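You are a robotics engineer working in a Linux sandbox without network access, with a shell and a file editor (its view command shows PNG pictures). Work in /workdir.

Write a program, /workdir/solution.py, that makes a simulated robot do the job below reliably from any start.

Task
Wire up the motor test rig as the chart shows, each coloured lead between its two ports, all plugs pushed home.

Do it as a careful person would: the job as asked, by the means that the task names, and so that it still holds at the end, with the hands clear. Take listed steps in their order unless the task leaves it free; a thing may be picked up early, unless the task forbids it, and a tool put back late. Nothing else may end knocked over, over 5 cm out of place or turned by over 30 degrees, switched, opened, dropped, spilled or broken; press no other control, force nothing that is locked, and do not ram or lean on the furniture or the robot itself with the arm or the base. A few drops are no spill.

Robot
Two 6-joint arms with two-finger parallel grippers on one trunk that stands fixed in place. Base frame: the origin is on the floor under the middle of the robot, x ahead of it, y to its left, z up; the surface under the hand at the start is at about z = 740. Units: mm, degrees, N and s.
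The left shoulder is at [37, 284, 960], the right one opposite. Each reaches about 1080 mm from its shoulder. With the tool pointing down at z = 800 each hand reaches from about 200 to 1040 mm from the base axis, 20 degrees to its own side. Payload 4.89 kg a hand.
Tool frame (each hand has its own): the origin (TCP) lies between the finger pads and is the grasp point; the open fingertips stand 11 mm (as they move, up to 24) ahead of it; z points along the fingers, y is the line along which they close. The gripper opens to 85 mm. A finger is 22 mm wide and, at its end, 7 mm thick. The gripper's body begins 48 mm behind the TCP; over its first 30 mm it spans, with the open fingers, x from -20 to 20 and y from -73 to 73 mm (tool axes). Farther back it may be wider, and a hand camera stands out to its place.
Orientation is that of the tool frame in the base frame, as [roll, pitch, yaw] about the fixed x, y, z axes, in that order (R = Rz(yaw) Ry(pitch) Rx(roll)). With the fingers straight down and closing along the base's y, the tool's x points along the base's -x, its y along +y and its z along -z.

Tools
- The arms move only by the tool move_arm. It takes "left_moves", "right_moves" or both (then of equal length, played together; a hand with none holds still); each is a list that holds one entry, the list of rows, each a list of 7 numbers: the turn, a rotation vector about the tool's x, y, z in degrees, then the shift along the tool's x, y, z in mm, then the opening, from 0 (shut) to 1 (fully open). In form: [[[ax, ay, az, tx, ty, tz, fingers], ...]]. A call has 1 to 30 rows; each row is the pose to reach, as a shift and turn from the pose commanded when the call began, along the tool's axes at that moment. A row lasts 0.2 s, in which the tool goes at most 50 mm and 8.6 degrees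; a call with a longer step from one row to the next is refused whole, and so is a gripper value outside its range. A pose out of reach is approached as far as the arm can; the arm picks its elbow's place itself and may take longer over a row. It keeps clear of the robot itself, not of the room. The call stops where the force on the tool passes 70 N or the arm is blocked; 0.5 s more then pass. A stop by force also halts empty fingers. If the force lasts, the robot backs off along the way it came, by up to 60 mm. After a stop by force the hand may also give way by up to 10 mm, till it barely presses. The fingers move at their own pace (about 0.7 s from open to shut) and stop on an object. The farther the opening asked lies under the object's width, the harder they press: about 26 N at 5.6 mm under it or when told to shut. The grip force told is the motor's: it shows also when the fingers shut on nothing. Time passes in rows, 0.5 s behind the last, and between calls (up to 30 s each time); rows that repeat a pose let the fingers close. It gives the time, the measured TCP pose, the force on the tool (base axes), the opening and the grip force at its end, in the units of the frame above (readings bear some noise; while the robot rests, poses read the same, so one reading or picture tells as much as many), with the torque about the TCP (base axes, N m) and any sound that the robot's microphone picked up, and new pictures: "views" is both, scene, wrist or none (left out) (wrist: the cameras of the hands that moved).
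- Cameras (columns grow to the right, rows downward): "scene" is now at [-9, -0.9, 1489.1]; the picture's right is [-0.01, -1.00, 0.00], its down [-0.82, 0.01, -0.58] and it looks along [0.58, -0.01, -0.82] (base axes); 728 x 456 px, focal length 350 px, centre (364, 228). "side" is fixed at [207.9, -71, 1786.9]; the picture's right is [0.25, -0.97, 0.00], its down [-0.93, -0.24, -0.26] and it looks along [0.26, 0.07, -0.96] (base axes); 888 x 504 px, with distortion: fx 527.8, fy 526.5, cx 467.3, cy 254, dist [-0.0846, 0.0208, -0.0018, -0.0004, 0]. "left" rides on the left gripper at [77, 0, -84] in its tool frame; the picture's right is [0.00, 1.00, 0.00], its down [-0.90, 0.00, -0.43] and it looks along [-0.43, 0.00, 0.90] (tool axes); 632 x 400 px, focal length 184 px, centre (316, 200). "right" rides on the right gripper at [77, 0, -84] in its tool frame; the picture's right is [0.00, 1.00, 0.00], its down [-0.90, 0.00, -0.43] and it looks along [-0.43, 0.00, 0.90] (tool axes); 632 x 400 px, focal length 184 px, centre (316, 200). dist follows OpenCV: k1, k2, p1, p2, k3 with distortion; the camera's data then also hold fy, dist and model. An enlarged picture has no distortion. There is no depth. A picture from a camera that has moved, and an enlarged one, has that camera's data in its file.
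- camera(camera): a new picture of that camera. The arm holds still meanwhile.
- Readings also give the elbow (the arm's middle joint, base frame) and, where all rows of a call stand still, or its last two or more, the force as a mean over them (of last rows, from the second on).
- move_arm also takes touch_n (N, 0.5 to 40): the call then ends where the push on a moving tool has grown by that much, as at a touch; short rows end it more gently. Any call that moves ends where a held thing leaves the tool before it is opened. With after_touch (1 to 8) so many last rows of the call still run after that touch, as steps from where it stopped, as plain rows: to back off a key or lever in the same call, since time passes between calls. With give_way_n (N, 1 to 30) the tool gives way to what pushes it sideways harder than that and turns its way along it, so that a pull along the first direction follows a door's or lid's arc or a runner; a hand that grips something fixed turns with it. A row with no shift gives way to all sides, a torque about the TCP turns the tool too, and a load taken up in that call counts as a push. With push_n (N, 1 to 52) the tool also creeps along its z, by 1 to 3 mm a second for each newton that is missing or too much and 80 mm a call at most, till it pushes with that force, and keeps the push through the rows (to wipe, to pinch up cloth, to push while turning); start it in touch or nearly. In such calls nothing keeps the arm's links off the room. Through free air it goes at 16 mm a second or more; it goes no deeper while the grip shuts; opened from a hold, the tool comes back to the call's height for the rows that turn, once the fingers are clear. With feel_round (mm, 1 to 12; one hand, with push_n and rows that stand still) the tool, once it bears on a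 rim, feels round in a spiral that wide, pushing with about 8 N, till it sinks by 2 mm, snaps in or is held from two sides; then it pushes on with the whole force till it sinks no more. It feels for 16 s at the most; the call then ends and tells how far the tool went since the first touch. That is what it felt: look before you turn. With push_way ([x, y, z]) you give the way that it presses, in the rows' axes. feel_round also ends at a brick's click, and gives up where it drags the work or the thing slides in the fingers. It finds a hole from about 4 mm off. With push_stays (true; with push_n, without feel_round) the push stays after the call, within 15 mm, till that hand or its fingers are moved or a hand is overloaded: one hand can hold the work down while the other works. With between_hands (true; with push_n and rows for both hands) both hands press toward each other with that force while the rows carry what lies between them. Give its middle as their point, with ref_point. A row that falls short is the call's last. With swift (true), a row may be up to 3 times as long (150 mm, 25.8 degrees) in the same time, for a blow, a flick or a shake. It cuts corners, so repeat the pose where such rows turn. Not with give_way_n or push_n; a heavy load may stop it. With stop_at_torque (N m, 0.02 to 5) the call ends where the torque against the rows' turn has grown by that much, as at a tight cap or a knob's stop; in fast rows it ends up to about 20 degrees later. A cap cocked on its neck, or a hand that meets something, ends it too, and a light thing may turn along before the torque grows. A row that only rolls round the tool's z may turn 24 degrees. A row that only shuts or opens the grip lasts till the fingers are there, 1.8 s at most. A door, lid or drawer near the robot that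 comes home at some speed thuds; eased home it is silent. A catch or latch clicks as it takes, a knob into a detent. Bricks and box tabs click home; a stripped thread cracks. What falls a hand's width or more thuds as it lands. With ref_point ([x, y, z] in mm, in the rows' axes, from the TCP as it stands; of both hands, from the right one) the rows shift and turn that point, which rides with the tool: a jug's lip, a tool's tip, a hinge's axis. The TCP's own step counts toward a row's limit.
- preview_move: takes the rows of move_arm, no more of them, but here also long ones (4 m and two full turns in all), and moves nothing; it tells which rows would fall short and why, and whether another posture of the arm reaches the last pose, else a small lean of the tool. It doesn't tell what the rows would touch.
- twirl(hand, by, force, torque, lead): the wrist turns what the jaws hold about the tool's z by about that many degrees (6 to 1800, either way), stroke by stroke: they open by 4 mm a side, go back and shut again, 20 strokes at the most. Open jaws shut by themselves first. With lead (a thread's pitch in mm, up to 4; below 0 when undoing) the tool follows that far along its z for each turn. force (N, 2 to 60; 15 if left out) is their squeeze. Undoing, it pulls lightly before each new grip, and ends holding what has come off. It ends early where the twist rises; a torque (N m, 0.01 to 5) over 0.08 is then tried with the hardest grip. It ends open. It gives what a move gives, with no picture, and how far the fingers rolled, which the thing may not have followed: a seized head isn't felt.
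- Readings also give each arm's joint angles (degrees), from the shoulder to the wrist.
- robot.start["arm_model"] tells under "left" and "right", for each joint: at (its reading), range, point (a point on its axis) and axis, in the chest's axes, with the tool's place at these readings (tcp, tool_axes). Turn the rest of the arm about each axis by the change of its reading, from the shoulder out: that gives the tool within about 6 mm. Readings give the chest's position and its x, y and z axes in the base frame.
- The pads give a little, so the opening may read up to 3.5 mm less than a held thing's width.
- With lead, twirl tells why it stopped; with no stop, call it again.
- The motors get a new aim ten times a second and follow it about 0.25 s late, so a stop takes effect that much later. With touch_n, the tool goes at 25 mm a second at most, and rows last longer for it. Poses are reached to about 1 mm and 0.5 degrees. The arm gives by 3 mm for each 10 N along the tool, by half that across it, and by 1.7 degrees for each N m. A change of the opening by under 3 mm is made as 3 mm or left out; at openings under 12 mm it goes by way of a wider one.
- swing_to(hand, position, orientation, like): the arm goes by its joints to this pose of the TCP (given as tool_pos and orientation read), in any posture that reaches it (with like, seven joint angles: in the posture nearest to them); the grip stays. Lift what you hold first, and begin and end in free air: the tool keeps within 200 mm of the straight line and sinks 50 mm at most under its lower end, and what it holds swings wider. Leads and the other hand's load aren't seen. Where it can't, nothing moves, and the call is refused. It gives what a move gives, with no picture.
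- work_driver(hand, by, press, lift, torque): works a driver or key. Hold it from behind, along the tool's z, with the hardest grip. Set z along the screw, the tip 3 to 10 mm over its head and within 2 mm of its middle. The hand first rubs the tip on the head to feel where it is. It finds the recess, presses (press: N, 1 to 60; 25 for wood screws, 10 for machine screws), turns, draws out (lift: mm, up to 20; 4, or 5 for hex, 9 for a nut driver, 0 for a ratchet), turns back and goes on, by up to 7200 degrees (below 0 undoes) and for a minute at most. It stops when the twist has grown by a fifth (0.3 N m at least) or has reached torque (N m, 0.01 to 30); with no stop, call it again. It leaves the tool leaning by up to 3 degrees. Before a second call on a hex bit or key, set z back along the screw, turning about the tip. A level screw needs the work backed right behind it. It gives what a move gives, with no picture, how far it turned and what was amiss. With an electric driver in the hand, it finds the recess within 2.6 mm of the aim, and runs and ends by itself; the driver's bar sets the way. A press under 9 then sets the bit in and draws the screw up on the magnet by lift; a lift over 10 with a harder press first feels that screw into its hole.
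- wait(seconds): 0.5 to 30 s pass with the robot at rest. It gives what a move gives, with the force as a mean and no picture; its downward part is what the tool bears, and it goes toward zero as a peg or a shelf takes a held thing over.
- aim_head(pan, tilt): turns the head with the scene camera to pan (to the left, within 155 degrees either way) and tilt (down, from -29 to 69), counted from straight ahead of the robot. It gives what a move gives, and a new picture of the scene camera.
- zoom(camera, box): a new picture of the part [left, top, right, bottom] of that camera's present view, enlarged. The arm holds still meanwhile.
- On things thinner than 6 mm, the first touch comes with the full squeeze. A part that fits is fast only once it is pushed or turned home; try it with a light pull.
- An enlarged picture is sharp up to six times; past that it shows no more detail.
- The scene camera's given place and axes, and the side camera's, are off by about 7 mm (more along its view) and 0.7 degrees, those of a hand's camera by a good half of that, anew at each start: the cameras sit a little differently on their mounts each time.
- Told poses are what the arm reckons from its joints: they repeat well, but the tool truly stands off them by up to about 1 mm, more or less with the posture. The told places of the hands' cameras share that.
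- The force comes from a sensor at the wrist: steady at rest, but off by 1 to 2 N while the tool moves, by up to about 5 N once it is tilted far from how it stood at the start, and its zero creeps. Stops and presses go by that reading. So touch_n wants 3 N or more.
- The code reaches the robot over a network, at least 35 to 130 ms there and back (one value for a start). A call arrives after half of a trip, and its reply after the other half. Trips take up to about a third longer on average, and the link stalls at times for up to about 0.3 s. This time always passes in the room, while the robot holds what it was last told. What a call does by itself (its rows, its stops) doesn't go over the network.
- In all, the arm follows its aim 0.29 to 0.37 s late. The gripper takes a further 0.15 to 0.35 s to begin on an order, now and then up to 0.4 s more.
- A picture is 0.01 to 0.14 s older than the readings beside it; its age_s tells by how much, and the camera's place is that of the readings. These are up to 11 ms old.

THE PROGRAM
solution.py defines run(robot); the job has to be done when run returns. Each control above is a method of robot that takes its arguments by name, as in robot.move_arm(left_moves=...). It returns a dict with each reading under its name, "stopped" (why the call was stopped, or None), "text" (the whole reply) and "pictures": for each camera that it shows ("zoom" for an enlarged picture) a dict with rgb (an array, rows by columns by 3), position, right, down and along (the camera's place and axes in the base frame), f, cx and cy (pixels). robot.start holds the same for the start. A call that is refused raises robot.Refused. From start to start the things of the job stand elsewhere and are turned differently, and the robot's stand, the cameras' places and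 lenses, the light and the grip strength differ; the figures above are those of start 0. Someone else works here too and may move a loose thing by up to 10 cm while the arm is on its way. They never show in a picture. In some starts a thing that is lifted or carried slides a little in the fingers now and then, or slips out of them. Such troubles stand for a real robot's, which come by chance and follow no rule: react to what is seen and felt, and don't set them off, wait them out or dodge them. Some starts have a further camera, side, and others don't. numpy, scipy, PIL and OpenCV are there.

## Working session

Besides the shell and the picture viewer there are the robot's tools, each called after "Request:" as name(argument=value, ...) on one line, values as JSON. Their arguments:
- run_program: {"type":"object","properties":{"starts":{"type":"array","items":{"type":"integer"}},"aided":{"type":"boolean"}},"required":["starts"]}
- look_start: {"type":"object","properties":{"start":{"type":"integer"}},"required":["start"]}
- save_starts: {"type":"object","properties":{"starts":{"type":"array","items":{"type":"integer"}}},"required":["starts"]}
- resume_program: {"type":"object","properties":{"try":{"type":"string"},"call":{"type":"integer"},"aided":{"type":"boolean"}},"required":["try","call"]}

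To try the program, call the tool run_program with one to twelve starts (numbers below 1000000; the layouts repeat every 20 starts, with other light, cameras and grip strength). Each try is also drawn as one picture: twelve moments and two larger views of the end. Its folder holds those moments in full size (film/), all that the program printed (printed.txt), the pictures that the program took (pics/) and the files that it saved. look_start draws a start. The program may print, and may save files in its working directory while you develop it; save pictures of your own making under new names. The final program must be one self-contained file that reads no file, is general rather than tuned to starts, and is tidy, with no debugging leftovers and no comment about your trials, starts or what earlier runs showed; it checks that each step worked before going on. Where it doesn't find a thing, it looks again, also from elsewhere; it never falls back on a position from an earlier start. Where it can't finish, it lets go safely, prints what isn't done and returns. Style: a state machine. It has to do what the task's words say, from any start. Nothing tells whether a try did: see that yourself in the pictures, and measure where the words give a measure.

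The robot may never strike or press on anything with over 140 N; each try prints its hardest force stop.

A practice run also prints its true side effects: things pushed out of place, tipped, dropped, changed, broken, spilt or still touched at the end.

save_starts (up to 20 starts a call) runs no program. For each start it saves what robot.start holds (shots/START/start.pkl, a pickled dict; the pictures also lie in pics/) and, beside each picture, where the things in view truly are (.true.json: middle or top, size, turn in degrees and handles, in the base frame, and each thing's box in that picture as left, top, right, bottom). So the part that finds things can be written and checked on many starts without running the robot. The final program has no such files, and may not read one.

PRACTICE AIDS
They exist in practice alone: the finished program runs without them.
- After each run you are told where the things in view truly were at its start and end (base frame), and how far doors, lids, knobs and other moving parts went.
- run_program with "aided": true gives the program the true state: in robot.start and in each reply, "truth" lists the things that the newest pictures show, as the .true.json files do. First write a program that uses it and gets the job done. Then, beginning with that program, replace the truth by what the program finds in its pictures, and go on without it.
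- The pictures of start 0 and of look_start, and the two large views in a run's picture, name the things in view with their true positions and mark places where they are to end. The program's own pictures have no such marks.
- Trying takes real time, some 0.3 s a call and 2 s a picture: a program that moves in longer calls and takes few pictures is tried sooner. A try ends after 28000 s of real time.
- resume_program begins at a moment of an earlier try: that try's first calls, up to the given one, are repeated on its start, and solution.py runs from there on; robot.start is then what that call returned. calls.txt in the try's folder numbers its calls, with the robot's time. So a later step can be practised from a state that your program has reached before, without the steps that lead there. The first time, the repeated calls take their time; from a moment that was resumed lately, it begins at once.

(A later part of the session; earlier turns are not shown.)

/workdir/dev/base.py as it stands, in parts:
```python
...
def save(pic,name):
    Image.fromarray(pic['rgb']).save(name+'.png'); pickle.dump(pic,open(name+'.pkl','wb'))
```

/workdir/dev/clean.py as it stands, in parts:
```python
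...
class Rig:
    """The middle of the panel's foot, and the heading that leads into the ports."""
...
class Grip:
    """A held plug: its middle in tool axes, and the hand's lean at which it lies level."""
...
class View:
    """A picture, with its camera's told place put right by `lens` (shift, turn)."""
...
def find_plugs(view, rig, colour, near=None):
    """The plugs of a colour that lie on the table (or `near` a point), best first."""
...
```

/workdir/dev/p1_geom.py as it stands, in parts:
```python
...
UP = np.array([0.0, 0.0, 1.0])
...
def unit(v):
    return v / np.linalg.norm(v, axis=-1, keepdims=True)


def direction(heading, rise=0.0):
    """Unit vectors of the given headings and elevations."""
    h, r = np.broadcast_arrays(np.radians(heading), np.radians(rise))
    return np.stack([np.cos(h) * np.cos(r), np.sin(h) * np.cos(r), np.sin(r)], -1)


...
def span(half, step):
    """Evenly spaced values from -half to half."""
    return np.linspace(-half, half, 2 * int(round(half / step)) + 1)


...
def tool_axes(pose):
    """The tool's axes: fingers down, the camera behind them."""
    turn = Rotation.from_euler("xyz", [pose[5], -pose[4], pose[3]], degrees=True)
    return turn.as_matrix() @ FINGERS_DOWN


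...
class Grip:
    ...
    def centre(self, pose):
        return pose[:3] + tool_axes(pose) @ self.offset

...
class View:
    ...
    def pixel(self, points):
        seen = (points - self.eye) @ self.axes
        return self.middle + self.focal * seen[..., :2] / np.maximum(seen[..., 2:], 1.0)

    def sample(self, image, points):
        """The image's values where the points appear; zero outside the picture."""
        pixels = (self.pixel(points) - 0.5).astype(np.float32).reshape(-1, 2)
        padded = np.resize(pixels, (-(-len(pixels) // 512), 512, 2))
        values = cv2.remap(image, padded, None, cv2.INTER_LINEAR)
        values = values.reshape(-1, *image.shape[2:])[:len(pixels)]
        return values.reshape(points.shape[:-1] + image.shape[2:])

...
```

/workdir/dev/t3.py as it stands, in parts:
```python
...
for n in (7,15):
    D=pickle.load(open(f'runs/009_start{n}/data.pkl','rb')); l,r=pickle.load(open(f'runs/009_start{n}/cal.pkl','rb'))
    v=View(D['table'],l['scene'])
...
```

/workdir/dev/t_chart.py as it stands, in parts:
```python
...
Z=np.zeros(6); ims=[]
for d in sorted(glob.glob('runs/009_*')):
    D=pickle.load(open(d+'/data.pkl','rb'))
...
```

Request:
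run_program(starts=[0,3,7], aided=true)

```text
start 0: the program ran to its end; ended at 86 s after 56 calls; force stops 0; side effects: none; picture: runs/010_start0/film.png
truly, at the start (base frame, mm): yellow test lead middle [358.0, -163.0, 743.0]; yellow plug middle [447.0, -112.0, 747.0], turned -74.0 degrees; yellow plug middle [461.0, -160.0, 747.0], turned -74.0 degrees; red test lead middle [338.0, 154.0, 743.0]; red plug middle [425.0, 207.0, 747.0], turned -73.0 degrees; red plug middle [440.0, 159.0, 747.0], turned -73.0 degrees; green test lead middle [504.0, -318.0, 743.0]; green plug middle [593.0, -267.0, 747.0], turned -74.0 degrees; green plug middle [606.0, -315.0, 747.0], turned -74.0 degrees; blue test lead middle [409.0, 90.0, 743.0]; blue plug middle [507.0, 119.0, 747.0], turned -88.0 degrees; blue plug middle [509.0, 69.0, 747.0], turned -88.0 degrees; white test lead middle [378.0, -66.0, 743.0]; white plug middle [468.0, -19.0, 747.0], turned -77.0 degrees; white plug middle [480.0, -67.0, 747.0], turned -77.0 degrees; motor test rig middle [619.0, 2.0, 830.0], turned -92.0 degrees
truly, at the end (base frame, mm): yellow test lead middle [358.0, -163.0, 743.0]; yellow plug middle [447.0, -112.0, 747.0], turned -74.0 degrees; yellow plug middle [461.0, -160.0, 747.0], turned -74.0 degrees; red test lead middle [338.0, 154.0, 743.0]; red plug middle [425.0, 207.0, 747.0], turned -73.0 degrees; red plug middle [440.0, 159.0, 747.0], turned -73.0 degrees; green test lead middle [504.0, -318.0, 743.0]; green plug middle [593.0, -267.0, 747.0], turned -74.0 degrees; green plug middle [606.0, -315.0, 747.0], turned -74.0 degrees; blue test lead middle [409.0, 90.0, 743.0]; blue plug middle [507.0, 119.0, 747.0], turned -88.0 degrees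; blue plug middle [509.0, 69.0, 747.0], turned -88.0 degrees; white test lead middle [378.0, -66.0, 743.0]; white plug middle [468.0, -19.0, 747.0], turned -77.0 degrees; white plug middle [480.0, -67.0, 747.0], turned -77.0 degrees
CALIBRATE: the left camera does not see the ports
CALIBRATE: the left camera does not see the ports
CALIBRATE: the left camera does not see the ports
CALIBRATE: the left camera does not see the ports
CALIBRATE: the left camera does not see the ports
CALIBRATE: the left camera does not see the ports
CALIBRATE: the left camera does not see the ports
CALIBRATE: the left camera does not see the ports
CALIBRATE: the left camera does not see the ports
seated {}

start 3: the program ran to its end; ended at 354 s after 196 calls; force stops 0; side effects: tr white lead b is still touched; picture: runs/010_start3/film.png
truly, at the start (base frame, mm): yellow test lead middle [501.0, -223.0, 743.0]; yellow plug middle [583.0, -163.0, 747.0], turned -68.0 degrees; yellow plug middle [602.0, -209.0, 747.0], turned -68.0 degrees; red test lead middle [369.0, 107.0, 742.0]; red plug middle [472.0, 109.0, 747.0], turned -103.0 degrees; red plug middle [460.0, 60.0, 747.0], turned -103.0 degrees; green test lead middle [532.0, -317.0, 743.0]; green plug middle [633.0, -303.0, 747.0], turned -96.0 degrees; green plug middle [627.0, -353.0, 747.0], turned -96.0 degrees; blue test lead middle [494.0, 30.0, 743.0]; blue plug middle [586.0, 78.0, 747.0], turned -83.0 degrees; blue plug middle [593.0, 29.0, 747.0], turned -83.0 degrees; white test lead middle [478.0, -85.0, 743.0]; white plug middle [574.0, -48.0, 747.0], turned -83.0 degrees; white plug middle [580.0, -98.0, 747.0], turned -83.0 degrees; motor test rig middle [731.0, -56.0, 830.0],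 turned -81.0 degrees
truly, at the end (base frame, mm): yellow test lead middle [460.0, 308.0, 744.0]; yellow plug middle [573.0, 335.0, 747.0], turned -92.0 degrees; yellow plug middle [539.0, 242.0, 748.0], turned -103.0 degrees; red test lead middle [369.0, 107.0, 742.0]; red plug middle [472.0, 109.0, 747.0], turned -103.0 degrees; red plug middle [460.0, 60.0, 747.0], turned -103.0 degrees; green test lead middle [531.0, -320.0, 743.0]; green plug middle [633.0, -303.0, 747.0], turned -96.0 degrees; green plug middle [627.0, -353.0, 747.0], turned -96.0 degrees; blue test lead middle [494.0, 30.0, 743.0]; blue plug middle [586.0, 78.0, 747.0], turned -83.0 degrees; blue plug middle [593.0, 29.0, 747.0], turned -83.0 degrees; white test lead middle [309.0, -353.0, 1053.0]; white plug middle [299.0, -328.0, 885.0], turned 74.0 degrees; white plug middle [385.0, -351.0, 1159.0], turned -90.0 degrees
CARRY: the right arm stopped short (stopped in row 5 (right hand): the held thing left the tool; the commanded pose is now the measured one)
ALIGN: port 10 is not where it was
ALIGN: the plug sits badly in the fingers
ALIGN: the plug sits badly in the fingers
ALIGN: port 10 is not where it was
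ALIGN: port 10 is not where it was
ALIGN: port 10 is not where it was
ALIGN: port 10 is not where it was
ALIGN: port 10 is not where it was
seated {}

start 7: the program ran to its end; ended at 368 s after 191 calls; force stops 0; side effects: tr white lead b is still touched; picture: runs/010_start7/film.png
truly, at the start (base frame, mm): yellow test lead middle [520.0, -80.0, 743.0]; yellow plug middle [614.0, -40.0, 747.0], turned -81.0 degrees; yellow plug middle [622.0, -89.0, 747.0], turned -81.0 degrees; red test lead middle [546.0, 338.0, 743.0]; red plug middle [649.0, 332.0, 747.0], turned -107.0 degrees; red plug middle [634.0, 284.0, 747.0], turned -107.0 degrees; green test lead middle [571.0, -192.0, 743.0]; green plug middle [673.0, -188.0, 747.0], turned -102.0 degrees; green plug middle [663.0, -237.0, 747.0], turned -102.0 degrees; blue test lead middle [544.0, 189.0, 743.0]; blue plug middle [646.0, 199.0, 747.0], turned -99.0 degrees; blue plug middle [638.0, 150.0, 747.0], turned -99.0 degrees; white test lead middle [544.0, 29.0, 743.0]; white plug middle [637.0, 71.0, 747.0], turned -80.0 degrees; white plug middle [646.0, 22.0, 747.0], turned -80.0 degrees; motor test rig middle [781.0, 44.0, 830.0], turned -81.0 degrees
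truly, at the end (base frame, mm): yellow test lead middle [475.0, 463.0, 744.0]; yellow plug middle [555.0, 562.0, 747.0], turned -52.0 degrees; yellow plug middle [575.0, 400.0, 748.0], turned -97.0 degrees; red test lead middle [546.0, 338.0, 743.0]; red plug middle [649.0, 332.0, 747.0], turned -107.0 degrees; red plug middle [634.0, 284.0, 747.0], turned -107.0 degrees; green test lead middle [571.0, -192.0, 743.0]; green plug middle [673.0, -188.0, 747.0], turned -102.0 degrees; green plug middle [663.0, -237.0, 747.0], turned -102.0 degrees; blue test lead middle [544.0, 189.0, 743.0]; blue plug middle [646.0, 199.0, 747.0], turned -99.0 degrees; blue plug middle [638.0, 150.0, 747.0], turned -99.0 degrees; white test lead middle [319.0, -352.0, 1050.0]; white plug middle [325.0, -325.0, 882.0], turned 74.0 degrees; white plug middle [385.0, -349.0, 1159.0], turned -90.0 degrees
ALIGN: the plug sits badly in the fingers
ALIGN: the plug sits badly in the fingers
ALIGN: the plug sits badly in the fingers
ALIGN: the plug sits badly in the fingers
ALIGN: the plug sits badly in the fingers
ALIGN: the plug sits badly in the fingers
ALIGN: the plug sits badly in the fingers
ALIGN: the plug sits badly in the fingers
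ALIGN: the plug sits badly in the fingers
seated {}
```

```bash
cd /workdir && cat > dev/lib.py <<'E'
import sys,glob,pickle,time,os
exec(open('/workdir/dev/clean.py').read())
from PIL import Image
np.set_printoptions(precision=2,suppress=True,linewidth=200)
def load(d):
    P=pickle.load(open(f'/workdir/runs/{d}/pics.pkl','rb'))
    for p in P:
        p['pic']['rgb']=cv2.imdecode(p['pic']['rgb'],1); p['view']=View(p['pic'],p['lenses'][p['camera']]); p['rig']=p['rig'] and Rig(*p['rig']); p['dir']=d
        if p['grip']: p['grip']=Grip(*p['grip'])
    return P
def mont(ims,cols,w=None,labels=None):
    w=w or 1600//cols; h=int(w*400/632); out=[]
    for i,im in enumerate(ims):
        if im.ndim==2: im=np.dstack([np.clip(im*255,0,255).astype(np.uint8)]*3)
        sc=min(w/im.shape[1],h/im.shape[0]); im=cv2.resize(im,None,fx=sc,fy=sc,interpolation=cv2.INTER_AREA)
        c=np.zeros((h,w,3),np.uint8); c[:im.shape[0],:im.shape[1]]=im[:h,:w]
        if labels: cv2.putText(c,str(labels[i]),(3,13),0,0.45,(0,255,255),1)
        out.append(c)
    while len(out)%cols: out.append(np.zeros_like(out[0]))
    Image.fromarray(np.vstack([np.hstack(out[i:i+cols]) for i in range(0,len(out),cols)])).save('/workdir/out/m.png')
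E
cat > dev/show.py <<'E'
# show.py COLS dir:n,n,n dir:state ...
exec(open('/workdir/dev/lib.py').read())
ims=[];lab=[]
for a in sys.argv[2:]:
    d,sel=a.split(':'); sel=sel.split(',')
    for p in load(d):
        if str(p['n']) in sel or p['state'] in sel: ims.append(p['pic']['rgb']); lab.append(f"{d} #{p['n']} {p['state']}")
mont(ims,int(sys.argv[1]),labels=lab)
E
head -12 runs/010_start0/log.txt | cut -c1-200; sed -n 1,95p runs/010_start3/log.txt | cut -c1-220
```

```text
SURVEY
  #1 t=2.1 l n=7  [ 379.9  349.9 1179.7] F [0.3, -0.7, -0.4] w 85.1 0.0  
  #2 t=4.3 r n=7  [ 379.8 -349.7 1179.9] F [-0.5, 0.3, -0.3] w 85.1 0.1  
  #4 zoom scene
  #5 zoom scene
CALIBRATE
  #6 t=9.8 l n=13  [ 60.   50.1 922.4] F [-0.3, 0.3, 0.6] w 85.1 0.0  
  #7 zoom left
SETBACK the left camera does not see the ports
RECOVER
SURVEY
  #8 t=13.3 l n=13  [ 348.8  224.1 1179.8] F [0.2, -0.3, -0.4] w 85.1 0.0  
SURVEY
  #1 t=2.4 l n=8  [ 379.7  349.6 1179.5] F [-0.1, 0.2, -0.5] w 85.1 0.1  
  #2 t=4.2 r n=5  [ 380.  -349.8 1179.8] F [0.3, 0.1, 0.0] w 85.1 0.2  
  #4 zoom scene
  #5 zoom scene
CALIBRATE
  #6 t=10.0 l n=15  [ 60.5  50.  922. ] F [-0.1, 0.4, 0.2] w 85.1 0.0  
  #7 zoom left
  #8 t=12.3 l n=7  [ 18.8  57.9 898. ] F [-0.3, 1.1, 0.1] w 85.1 0.2  
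  #9 zoom left
  #10 t=15.0 l n=9  [100.8  58.4 898.2] F [-1.4, 1.4, -0.6] w 85.1 0.0  
  #11 zoom left
  #12 t=18.8 l n=14  [ 454.4  229.6 1180.3] F [0.0, -0.9, -0.7] w 85.1 0.1  
  #13 t=22.1 r n=13  [-59.8  49.5 922.9] F [0.4, 0.1, 0.5] w 85.1 0.1  
  #14 zoom right
  #15 t=24.5 r n=7  [-101.1   58.3  897.9] F [1.2, 0.2, -0.8] w 85.1 0.0  
  #16 zoom right
  #17 t=27.2 r n=9  [-18.9  58.9 897.6] F [1.3, -0.6, -0.1] w 85.1 0.1  
  #18 zoom right
  #19 t=30.8 r n=13  [-237.   335.7 1179.8] F [0.3, 0.9, -0.1] w 85.1 0.1  
  #20 zoom scene
LOOK
  #21 zoom scene
   rig [675.9 -64.9   8.7] r(204,177,-23|0.97) r(158,197,-22|0.95) g(-276,95,-16|0.95) g(-228,82,-16|0.95) b(106,70,-2|0.99) b(156,69,-2|0.98) y(-83,110,11|0.90) y(-131,99,11|0.87) w(-18,102,-3|0.95) w(32,99,-3|0.94)
PLAN
   grasp? (26, array([ 0., 15.]), False, 0.0, 0.9)
   grasp? (26, array([ 0., 15.]), False, 0.0, 0.87)
   job yellow None [325. 100.] fly [-131.3   98.7  746.5]
GRASP
   grasp? (26, array([ 0., 15.]), False, 0.0, 0.87)
  #22 t=36.5 r n=13  [-132.3  108.   827.3] F [0.6, -0.1, 0.4] w 25.9 0.1  
  #23 zoom right
   grasp? (26, array([ 0., 15.]), False, 0.03, 1.0)
  #24 t=37.7 r n=1  [-133.8  107.1  827.4] F [0.8, 0.1, 0.3] w 25.9 0.1  
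  #25 t=39.0 r n=3  [-133.9  106.9  789.4] F [0.9, -0.1, 0.3] w 25.9 0.0  
  #26 t=41.0 r n=6 {'touch_n': 6} [-134.   106.4  767.2] F [0.9, 0.3, 0.7] w 25.9 0.1  
  #27 t=42.9 r n=4  [-134.   106.5  767.2] F [0.9, 0.3, 0.5] w 13.6 36.1  
   grip [-3.3 -0.  22.3] 15.0
CARRY
  #28 t=44.5 r n=15  [-133.7  106.8  890.2] F [0.7, -0.2, -0.5] w 0.0 28.9 stopped in row 5 (right hand): the held thing left the tool; the commanded pose is now the measured one ['stopped in row 5 (right hand): the held
SETBACK the right arm stopped short (stopped in row 5 (right hand): the held thing left the tool; the commanded pose is now the measured one)
RECOVER
  #29 t=46.5 r n=4  [-133.7  106.8  890.3] F [0.9, -0.2, -0.9] w 22.1 0.0  
  #30 t=48.1 r n=4  [-133.6  106.5  950. ] F [0.6, -0.1, -0.9] w 22.1 0.0  
LOOK
  #31 t=50.9 r n=10  [-237.2  335.1 1180.4] F [-0.1, 0.6, 0.1] w 22.1 0.1  
  #32 zoom scene
   rig [675.9 -64.9   8.7] r(204,178,-23|0.97) r(158,196,-22|0.96) g(-276,95,-16|0.96) g(-228,82,-16|0.95) b(105,70,-2|0.99) b(155,69,-2|0.98) y(-83,110,11|0.89) y(-130,95,17|0.86) w(-18,102,-3|0.95) w(32,99,-3|0.94)
PLAN
   grasp? (26, array([ 0., 15.]), False, 0.01, 0.89)
   grasp? (26, array([ 0., 15.]), False, 0.03, 0.86)
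   job yellow None [325. 100.] fly [-130.    95.2  746.5]
GRASP
   grasp? (26, array([ 0., 15.]), False, 0.03, 0.86)
  #33 t=55.3 r n=13  [-133.   104.2  828.1] F [0.6, -0.2, 0.0] w 25.9 0.0  
  #34 zoom right
   grasp? (26, array([ 0., 15.]), False, 0.05, 1.0)
  #35 t=56.5 r n=1  [-133.5  102.9  827.4] F [0.6, 0.0, 0.0] w 25.9 0.0  
  #36 t=57.9 r n=3  [-133.5  102.5  789.9] F [0.4, 0.3, 0.2] w 25.9 0.0  
  #37 t=59.8 r n=6 {'touch_n': 6} [-133.4  102.7  767.4] F [0.6, 0.1, 0.3] w 25.9 0.1  
  #38 t=61.8 r n=4  [-133.3  102.8  767.4] F [0.7, -0.1, 0.3] w 13.6 35.9  
   grip [-3.3 -0.  22.5] 15.0
CARRY
  #39 t=65.5 r n=15  [-130.6  103.8 1137.5] F [0.4, 0.3, -0.7] w 13.6 35.7  
  #40 t=71.7 r n=27  [ 324.7  109.2 1137.2] F [0.7, -0.2, -0.3] w 13.6 36.2  
  #41 t=75.2 r n=14  [324.8 108.8 857.6] F [0.6, 0.0, 0.3] w 13.6 35.8  
LAY
  #42 t=77.0 r n=5  [325.2 108.8 783.2] F [1.0, 0.0, 0.4] w 13.6 35.4  
  #43 t=78.5 r n=4 {'touch_n': 5} [324.8 108.7 768.7] F [0.9, 0.2, 0.4] w 13.6 35.9  
  #44 t=80.5 r n=4  [324.9 108.7 768.7] F [0.7, 0.2, 0.5] w 22.4 0.0  
  #45 t=82.1 r n=4  [324.7 109.  828.6] F [0.6, 0.0, -0.7] w 22.4 0.0  
LOOK
  #46 t=86.8 r n=20  [-237.1  335.3 1179.7] F [-0.3, 0.5, 0.1] w 22.4 0.1  
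  #47 zoom scene
   rig [675.9 -64.9   8.7] r(204,178,-23|0.97) r(158,197,-22|0.95) g(-276,95,-16|0.96) g(-228,83,-16|0.95) b(105,70,-2|0.99) b(155,69,-2|0.98) y(411,43,-10|0.97) y(325,89,-25|0.95) w(-18,102,-3|0.95) w(32,99,-3|0.94)
PLAN
   grasp? (26, array([ 0., 15.]), False, 0.01, 0.95)
   grasp? (26, array([ 0., 15.]), False, 0.01, 0.94)
   job white 9 None  [-17.9 101.6 746.5]
GRASP
   grasp? (26, array([ 0., 15.]), False, 0.01, 0.95)
  #48 t=91.3 r n=14  [-17.1 110.9 827.8] F [0.7, 0.1, 0.1] w 26.4 0.0  
  #49 zoom right
   grasp? (26, array([ 0., 15.]), False, 0.06, 1.0)
  #50 t=92.6 r n=1  [-17.3 111.7 827.8] F [0.5, 0.1, 0.5] w 26.4 0.1  
  #51 t=93.9 r n=3  [-17.7 112.6 789.6] F [0.8, -0.3, 0.4] w 26.4 0.0  
  #52 t=95.9 r n=6 {'touch_n': 6} [-17.7 112.8 767.7] F [0.5, 0.0, 0.6] w 26.4 0.1  
  #53 t=97.8 r n=4  [-17.7 112.7 767.6] F [0.3, 0.0, 0.3] w 13.6 35.6  
   grip [-3.8  0.  22.9] 15.0
CARRY
  #54 t=99.6 r n=5  [-17.7 112.6 857.8] F [0.8, 0.1, -0.8] w 13.6 36.0  
  #55 t=101.7 r n=7  [-150.5  119.4  857.3] F [0.5, 0.9, -0.5] w 13.6 35.6  
ALIGN
  #56 t=103.1 r n=3  [-149.9  134.8  812.5] F [0.8, 0.3, -0.1] w 13.6 35.5  
  #57 zoom right
```

```bash
cd /workdir && grep -h -E "held |SETB" runs/010_start3/log.txt runs/010_start7/log.txt | cut -c1-120; python dev/show.py 4 010_start0:4,7 010_start3:57,59,47 010_start7:align
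```

```text
  #28 t=44.5 r n=15  [-133.7  106.8  890.2] F [0.7, -0.2, -0.5] w 0.0 28.9 stopped in row 5 (right hand): the held thing
SETBACK the right arm stopped short (stopped in row 5 (right hand): the held thing left the tool; the commanded pose is 
   held [-5.3  0.4 23.2] 13.5 score 0.56
SETBACK port 10 is not where it was
   held [-4.4  0.4 23. ] 13.5 score 0.55
SETBACK the plug sits badly in the fingers
   held [-4.1  0.8 22.8] 13.5 score 0.50
SETBACK the plug sits badly in the fingers
   held [-4.2  0.4 22.7] 15.0 score 0.58
SETBACK port 10 is not where it was
   held [-5.2  0.6 22.9] 15.0 score 0.57
SETBACK port 10 is not where it was
   held [-4.8  0.4 23.3] 16.5 score 0.58
SETBACK port 10 is not where it was
   held [-5.2 -0.  23.2] 18.0 score 0.63
SETBACK port 10 is not where it was
   held [-4.8  0.2 22.8] 16.5 score 0.66
SETBACK port 10 is not where it was
   held [ 2.2 -0.2 19.9] -7.5 score 0.53
SETBACK the plug sits badly in the fingers
   held [ 1.6 -2.  19.6] -10.5 score 0.51
SETBACK the plug sits badly in the fingers
   held [ 0.8 -1.6 20.2] -1.5 score 0.46
SETBACK the plug sits badly in the fingers
   held [ 0.7 -0.4 20.1] 1.5 score 0.51
SETBACK the plug sits badly in the fingers
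   held [-1.3 -1.4 21.5] 7.5 score 0.44
SETBACK the plug sits badly in the fingers
   held [-3.  -0.2 21.8] 13.5 score 0.41
SETBACK the plug sits badly in the fingers
   held [-1.4 -1.  21.3] 9.0 score 0.43
SETBACK the plug sits badly in the fingers
   held [-2.7 -0.8 22.4] 13.5 score 0.40
SETBACK the plug sits badly in the fingers
   held [-3.4 -0.8 22.2] 15.0 score 0.40
SETBACK the plug sits badly in the fingers
```

View /workdir/out/m.png

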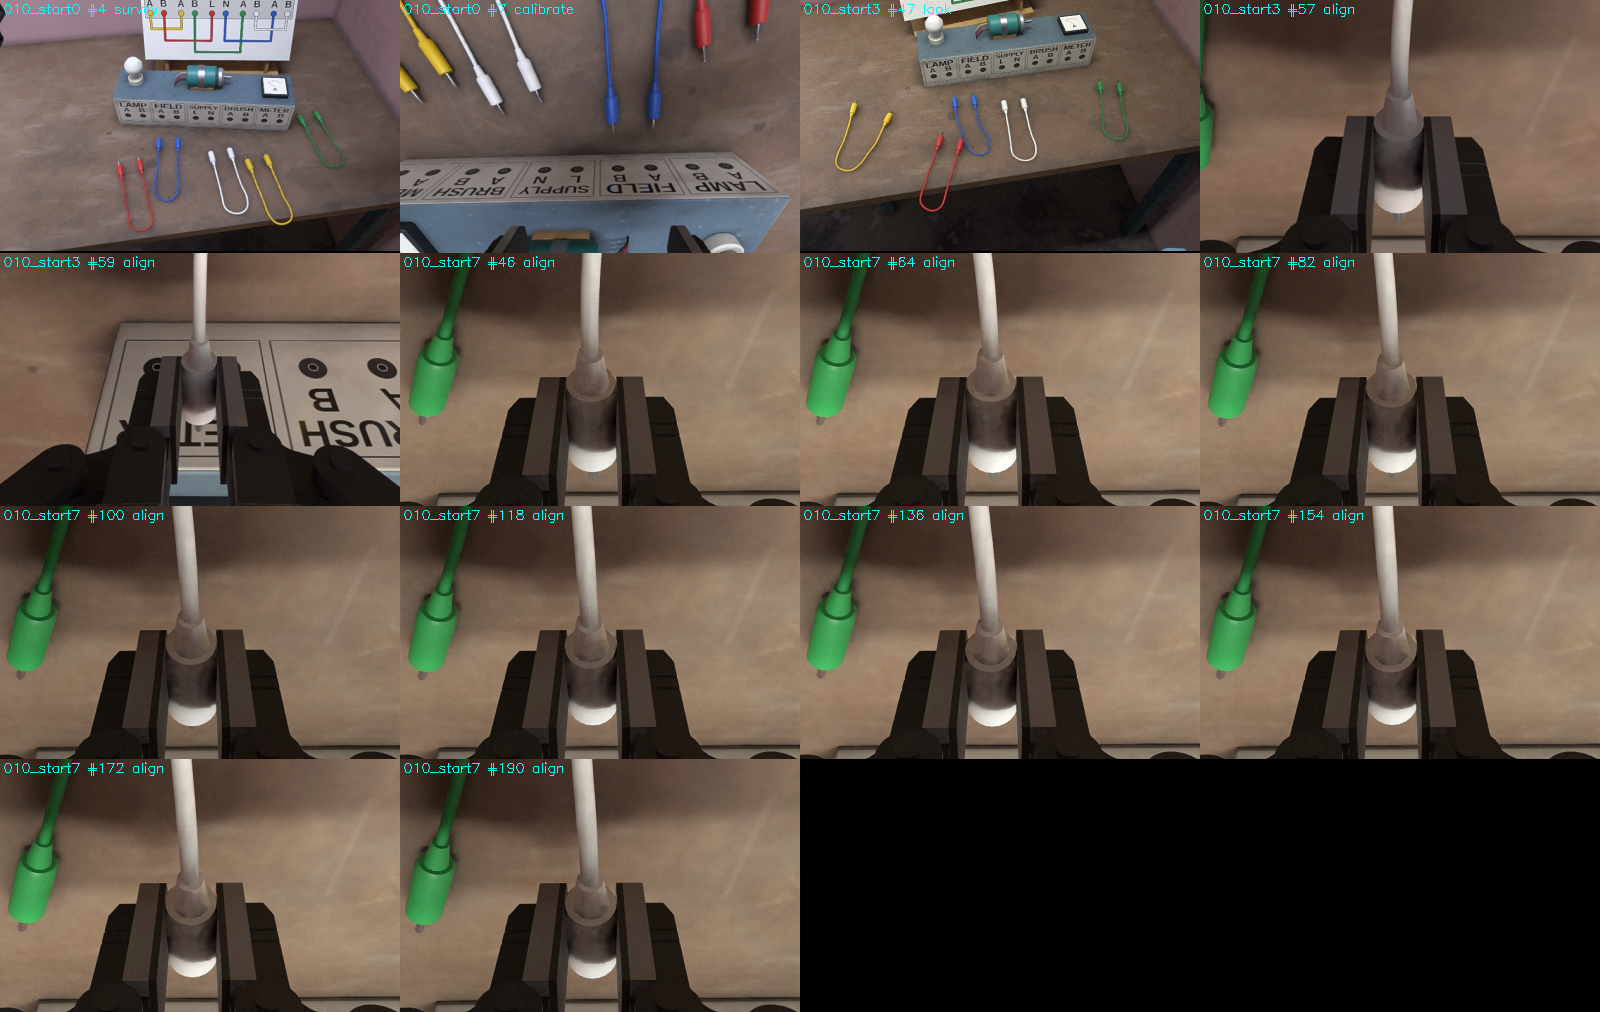

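```bash
cd /workdir && cat > dev/t4.py <<'E'
exec(open('/workdir/dev/lib.py').read())
def circ(c,a,x,r):
    u=unit(np.cross(a,UP)); w=np.cross(u,a); t=np.radians(np.arange(0,360,10))[:,None]
    return c+x*a+r*(np.cos(t)*u+np.sin(t)*w)
ims=[]
def draw(v,c,a,crop=None):
    im=np.clip(255*(v.rgb/255.)**0.7,0,255).astype(np.uint8); k=3
    p0=v.pixel(c); x0,y0=int(p0[0]-90),int(p0[1]-110)
    im=cv2.resize(cv2.warpAffine(im,np.float32([[1,0,-x0],[0,1,-y0]]),(180,220)),None,fx=k,fy=k,interpolation=cv2.INTER_CUBIC)
    for x,r in ((13.5,6.5),(-13.5,6.5),(-13.5,4.3),(-23.5,2.9),(27.5,2)):
        for q in v.pixel(circ(c,a,x,r)): cv2.circle(im,(int((q[0]-x0)*k),int((q[1]-y0)*k)),1,(255,0,0),-1)
    return im
P=load('010_start7')
for p in P:
    if p['n'] in(46,190):
        ax=tool_axes(p['pose']); c=p['grip'].centre(p['pose']); ims.append(draw(p['view'],c,direction(p['pose'][3],p['pose'][4]-15)))
    if p['n']==46:
        g=find_plugs(p['view'],p['rig'],'green')
        print(g)
        ims.append(draw(p['view'],g[0].centre,g[0].axis))
Image.fromarray(np.hstack(ims)).save('out/m.png')
E
python dev/t4.py
```

```text
[Plug(colour='green', centre=array([ 671.14, -187.24,  746.5 ]), heading=np.float64(-12.0), score=1.0)]
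```

View /workdir/out/m.png

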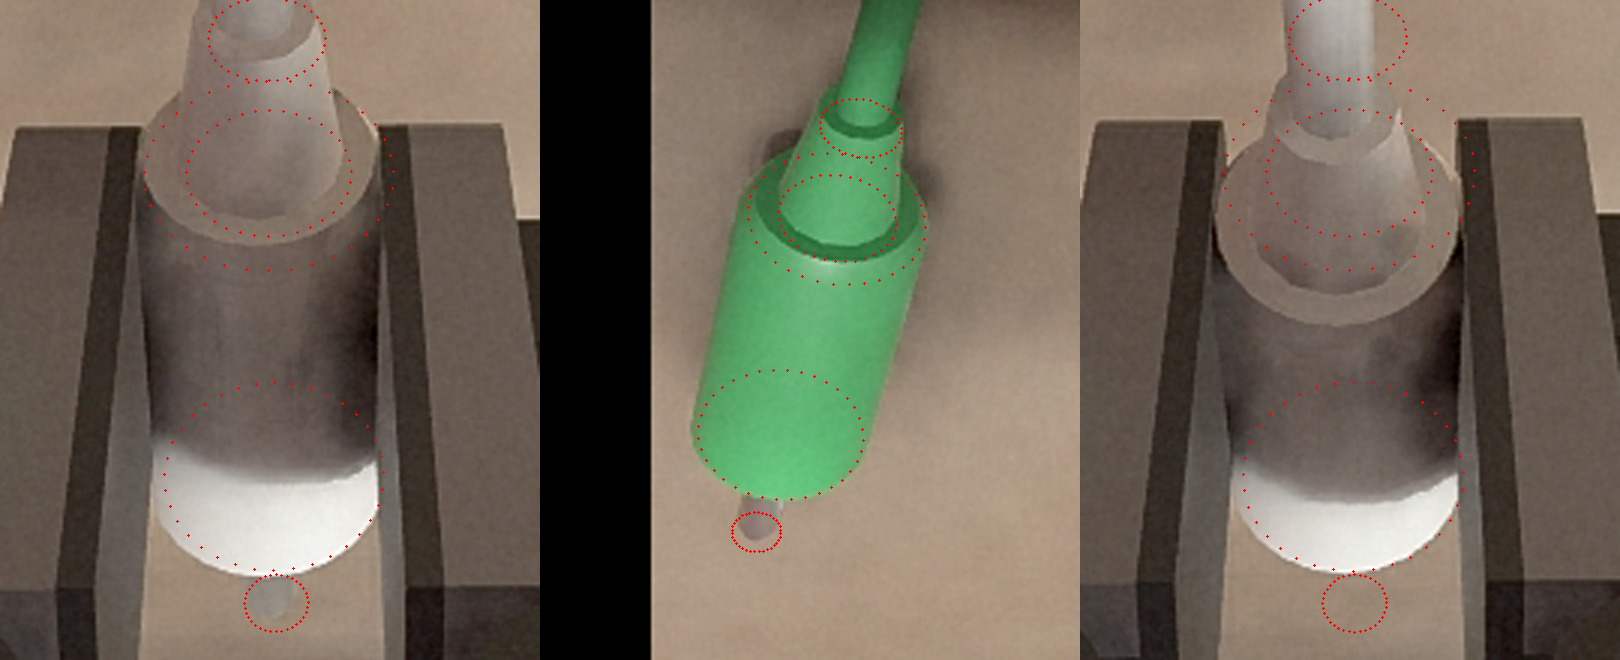

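```bash
cd /workdir && grep -n -E "w 13|grip|LAY|touch" runs/010_start7/log.txt | tail -24 | cut -c1-150; cat > dev/t5.py <<'E'
exec(open('/workdir/dev/lib.py').read())
def arc(v,c,a,x,r,angs):
    sight=unit(c-v.eye); across=unit(np.cross(a,sight)); slant=a@sight; ahead=unit(a-slant*sight); fore=np.cross(a,across)*np.sign(slant)
    t=np.radians(angs)[:,None]; return c+x*a+r*(np.sin(t)*across+np.cos(t)*fore), unit(np.cos(t)*ahead+abs(slant)*np.sin(t)*across)
def edge(v,pts,out,g=0.35): return np.minimum(np.linalg.norm(v.sample(v.light,pts+g*out)-v.sample(v.light,pts-g*out),axis=-1),1.0).mean()
acc={}
xs=np.arange(-32,32,0.25); rs=np.arange(1.5,7.6,0.1)
prof=np.zeros((len(xs),len(rs))); n=0
for d in sorted(glob.glob('runs/009_*')):
    D=pickle.load(open(d+'/data.pkl','rb'))
    if 'left0' not in D: continue
    l,r=pickle.load(open(d+'/cal.pkl','rb')); rig=Rig(*r)
    for c in('green','blue'):
        p=D['hover_'+c]; v=View(p,l['right']); q=min(find_plugs(v,rig,c,p['tool'][0]),key=lambda q:np.linalg.norm(q.centre-p['tool'][0]))
        for i,x in enumerate(xs):
            for j,r_ in enumerate(rs):
                if j%2==0: prof[i,j]+=edge(v,*arc(v,q.centre,q.axis,x,r_,span(80,10)))
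        n+=1
prof=prof[:,::2]/n; rs=rs[::2]
pk=(prof==cv2.dilate(prof,np.ones((13,9))))
for i,j in zip(*np.nonzero(pk)): print(xs[i],round(rs[j],1),round(prof[i,j],2))
E
python dev/t5.py
```

```text
274:  #153 t=295.2 r n=3  [-149.7  133.6  812.1] F [0.9, -0.3, 1.0] w 13.7 24.7  
279:  #155 t=296.4 r n=1  [-150.   138.3  811.6] F [0.7, -0.6, 0.6] w 13.7 24.7  
280:LAY
281:  #156 t=297.7 r n=2  [-150.   138.1  782.3] F [0.9, 0.6, 1.0] w 13.7 25.1  
282:  #157 t=299.3 r n=4 {'touch_n': 5} [-149.9  138.3  767.8] F [1.2, -0.9, 1.2] w 13.7 24.7  
300:  #166 t=315.7 r n=6 {'touch_n': 6} [-149.6  138.1  767.6] F [0.4, -0.5, 1.1] w 26.3 0.1  
301:  #167 t=317.7 r n=4  [-149.6  138.2  767.5] F [0.7, -0.4, 1.3] w 13.7 24.7  
302:   grip [-2.7 -0.  22.5] 15.0
304:  #168 t=321.5 r n=15  [-149.7  138.8 1137. ] F [0.9, -0.3, 0.9] w 13.7 24.5  
305:  #169 t=324.2 r n=9  [ -59.3  118.8 1137.5] F [0.4, -0.7, 1.4] w 13.7 25.0  
306:  #170 t=328.0 r n=15  [-149.5  118.1  857.7] F [1.2, -0.5, 0.7] w 13.7 24.3  
308:  #171 t=329.5 r n=3  [-149.7  133.3  812.5] F [0.5, -1.2, 1.3] w 13.7 24.8  
313:  #173 t=330.7 r n=1  [-149.3  137.9  812.3] F [1.2, -0.2, 0.7] w 13.7 24.7  
314:LAY
315:  #174 t=332.0 r n=2  [-149.6  137.9  782.5] F [1.3, -0.3, 1.5] w 13.7 24.4  
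316:  #175 t=333.6 r n=4 {'touch_n': 5} [-149.7  138.   768. ] F [1.1, -0.7, 1.8] w 13.7 24.8  
334:  #184 t=350.1 r n=6 {'touch_n': 6} [-149.5  137.5  767.2] F [1.7, -0.3, 1.5] w 26.3 0.1  
335:  #185 t=352.4 r n=4  [-149.6  137.5  767.1] F [1.6, -0.4, 1.6] w 13.7 24.7  
336:   grip [-2.8 -0.  22.1] 15.0
338:  #186 t=356.2 r n=15  [-149.   138.2 1136.9] F [0.3, -0.2, 1.2] w 13.7 24.4  
339:  #187 t=358.9 r n=9  [ -59.5  118.  1137. ] F [0.6, -1.0, 0.8] w 13.7 24.9  
340:  #188 t=362.7 r n=15  [-149.4  118.3  856.7] F [-0.1, -0.3, 1.5] w 13.7 23.8  
342:  #189 t=364.1 r n=3  [-149.4  132.9  811.8] F [0.4, -0.5, 1.3] w 13.7 24.7  
346:  #191 t=367.9 r n=14  [-324.1  403.1 1179. ] F [-0.2, 0.7, 0.7] w 13.7 24.8  
-32.0 2.1 0.22
-24.75 2.7 0.47
-19.5 1.5 0.1
-19.5 4.3 0.22
-15.25 4.7 0.59
-14.75 5.7 0.57
-13.0 1.5 0.5
-6.25 7.5 0.21
-2.5 1.5 0.05
-0.25 4.7 0.05
1.0 1.5 0.05
4.5 2.9 0.05
5.75 1.5 0.05
10.25 1.5 0.05
12.0 1.5 0.05
13.5 6.7 0.44
18.25 1.5 0.35
26.75 1.7 0.1
29.75 3.5 0.02
31.0 6.7 0.02
31.75 1.5 0.02
```

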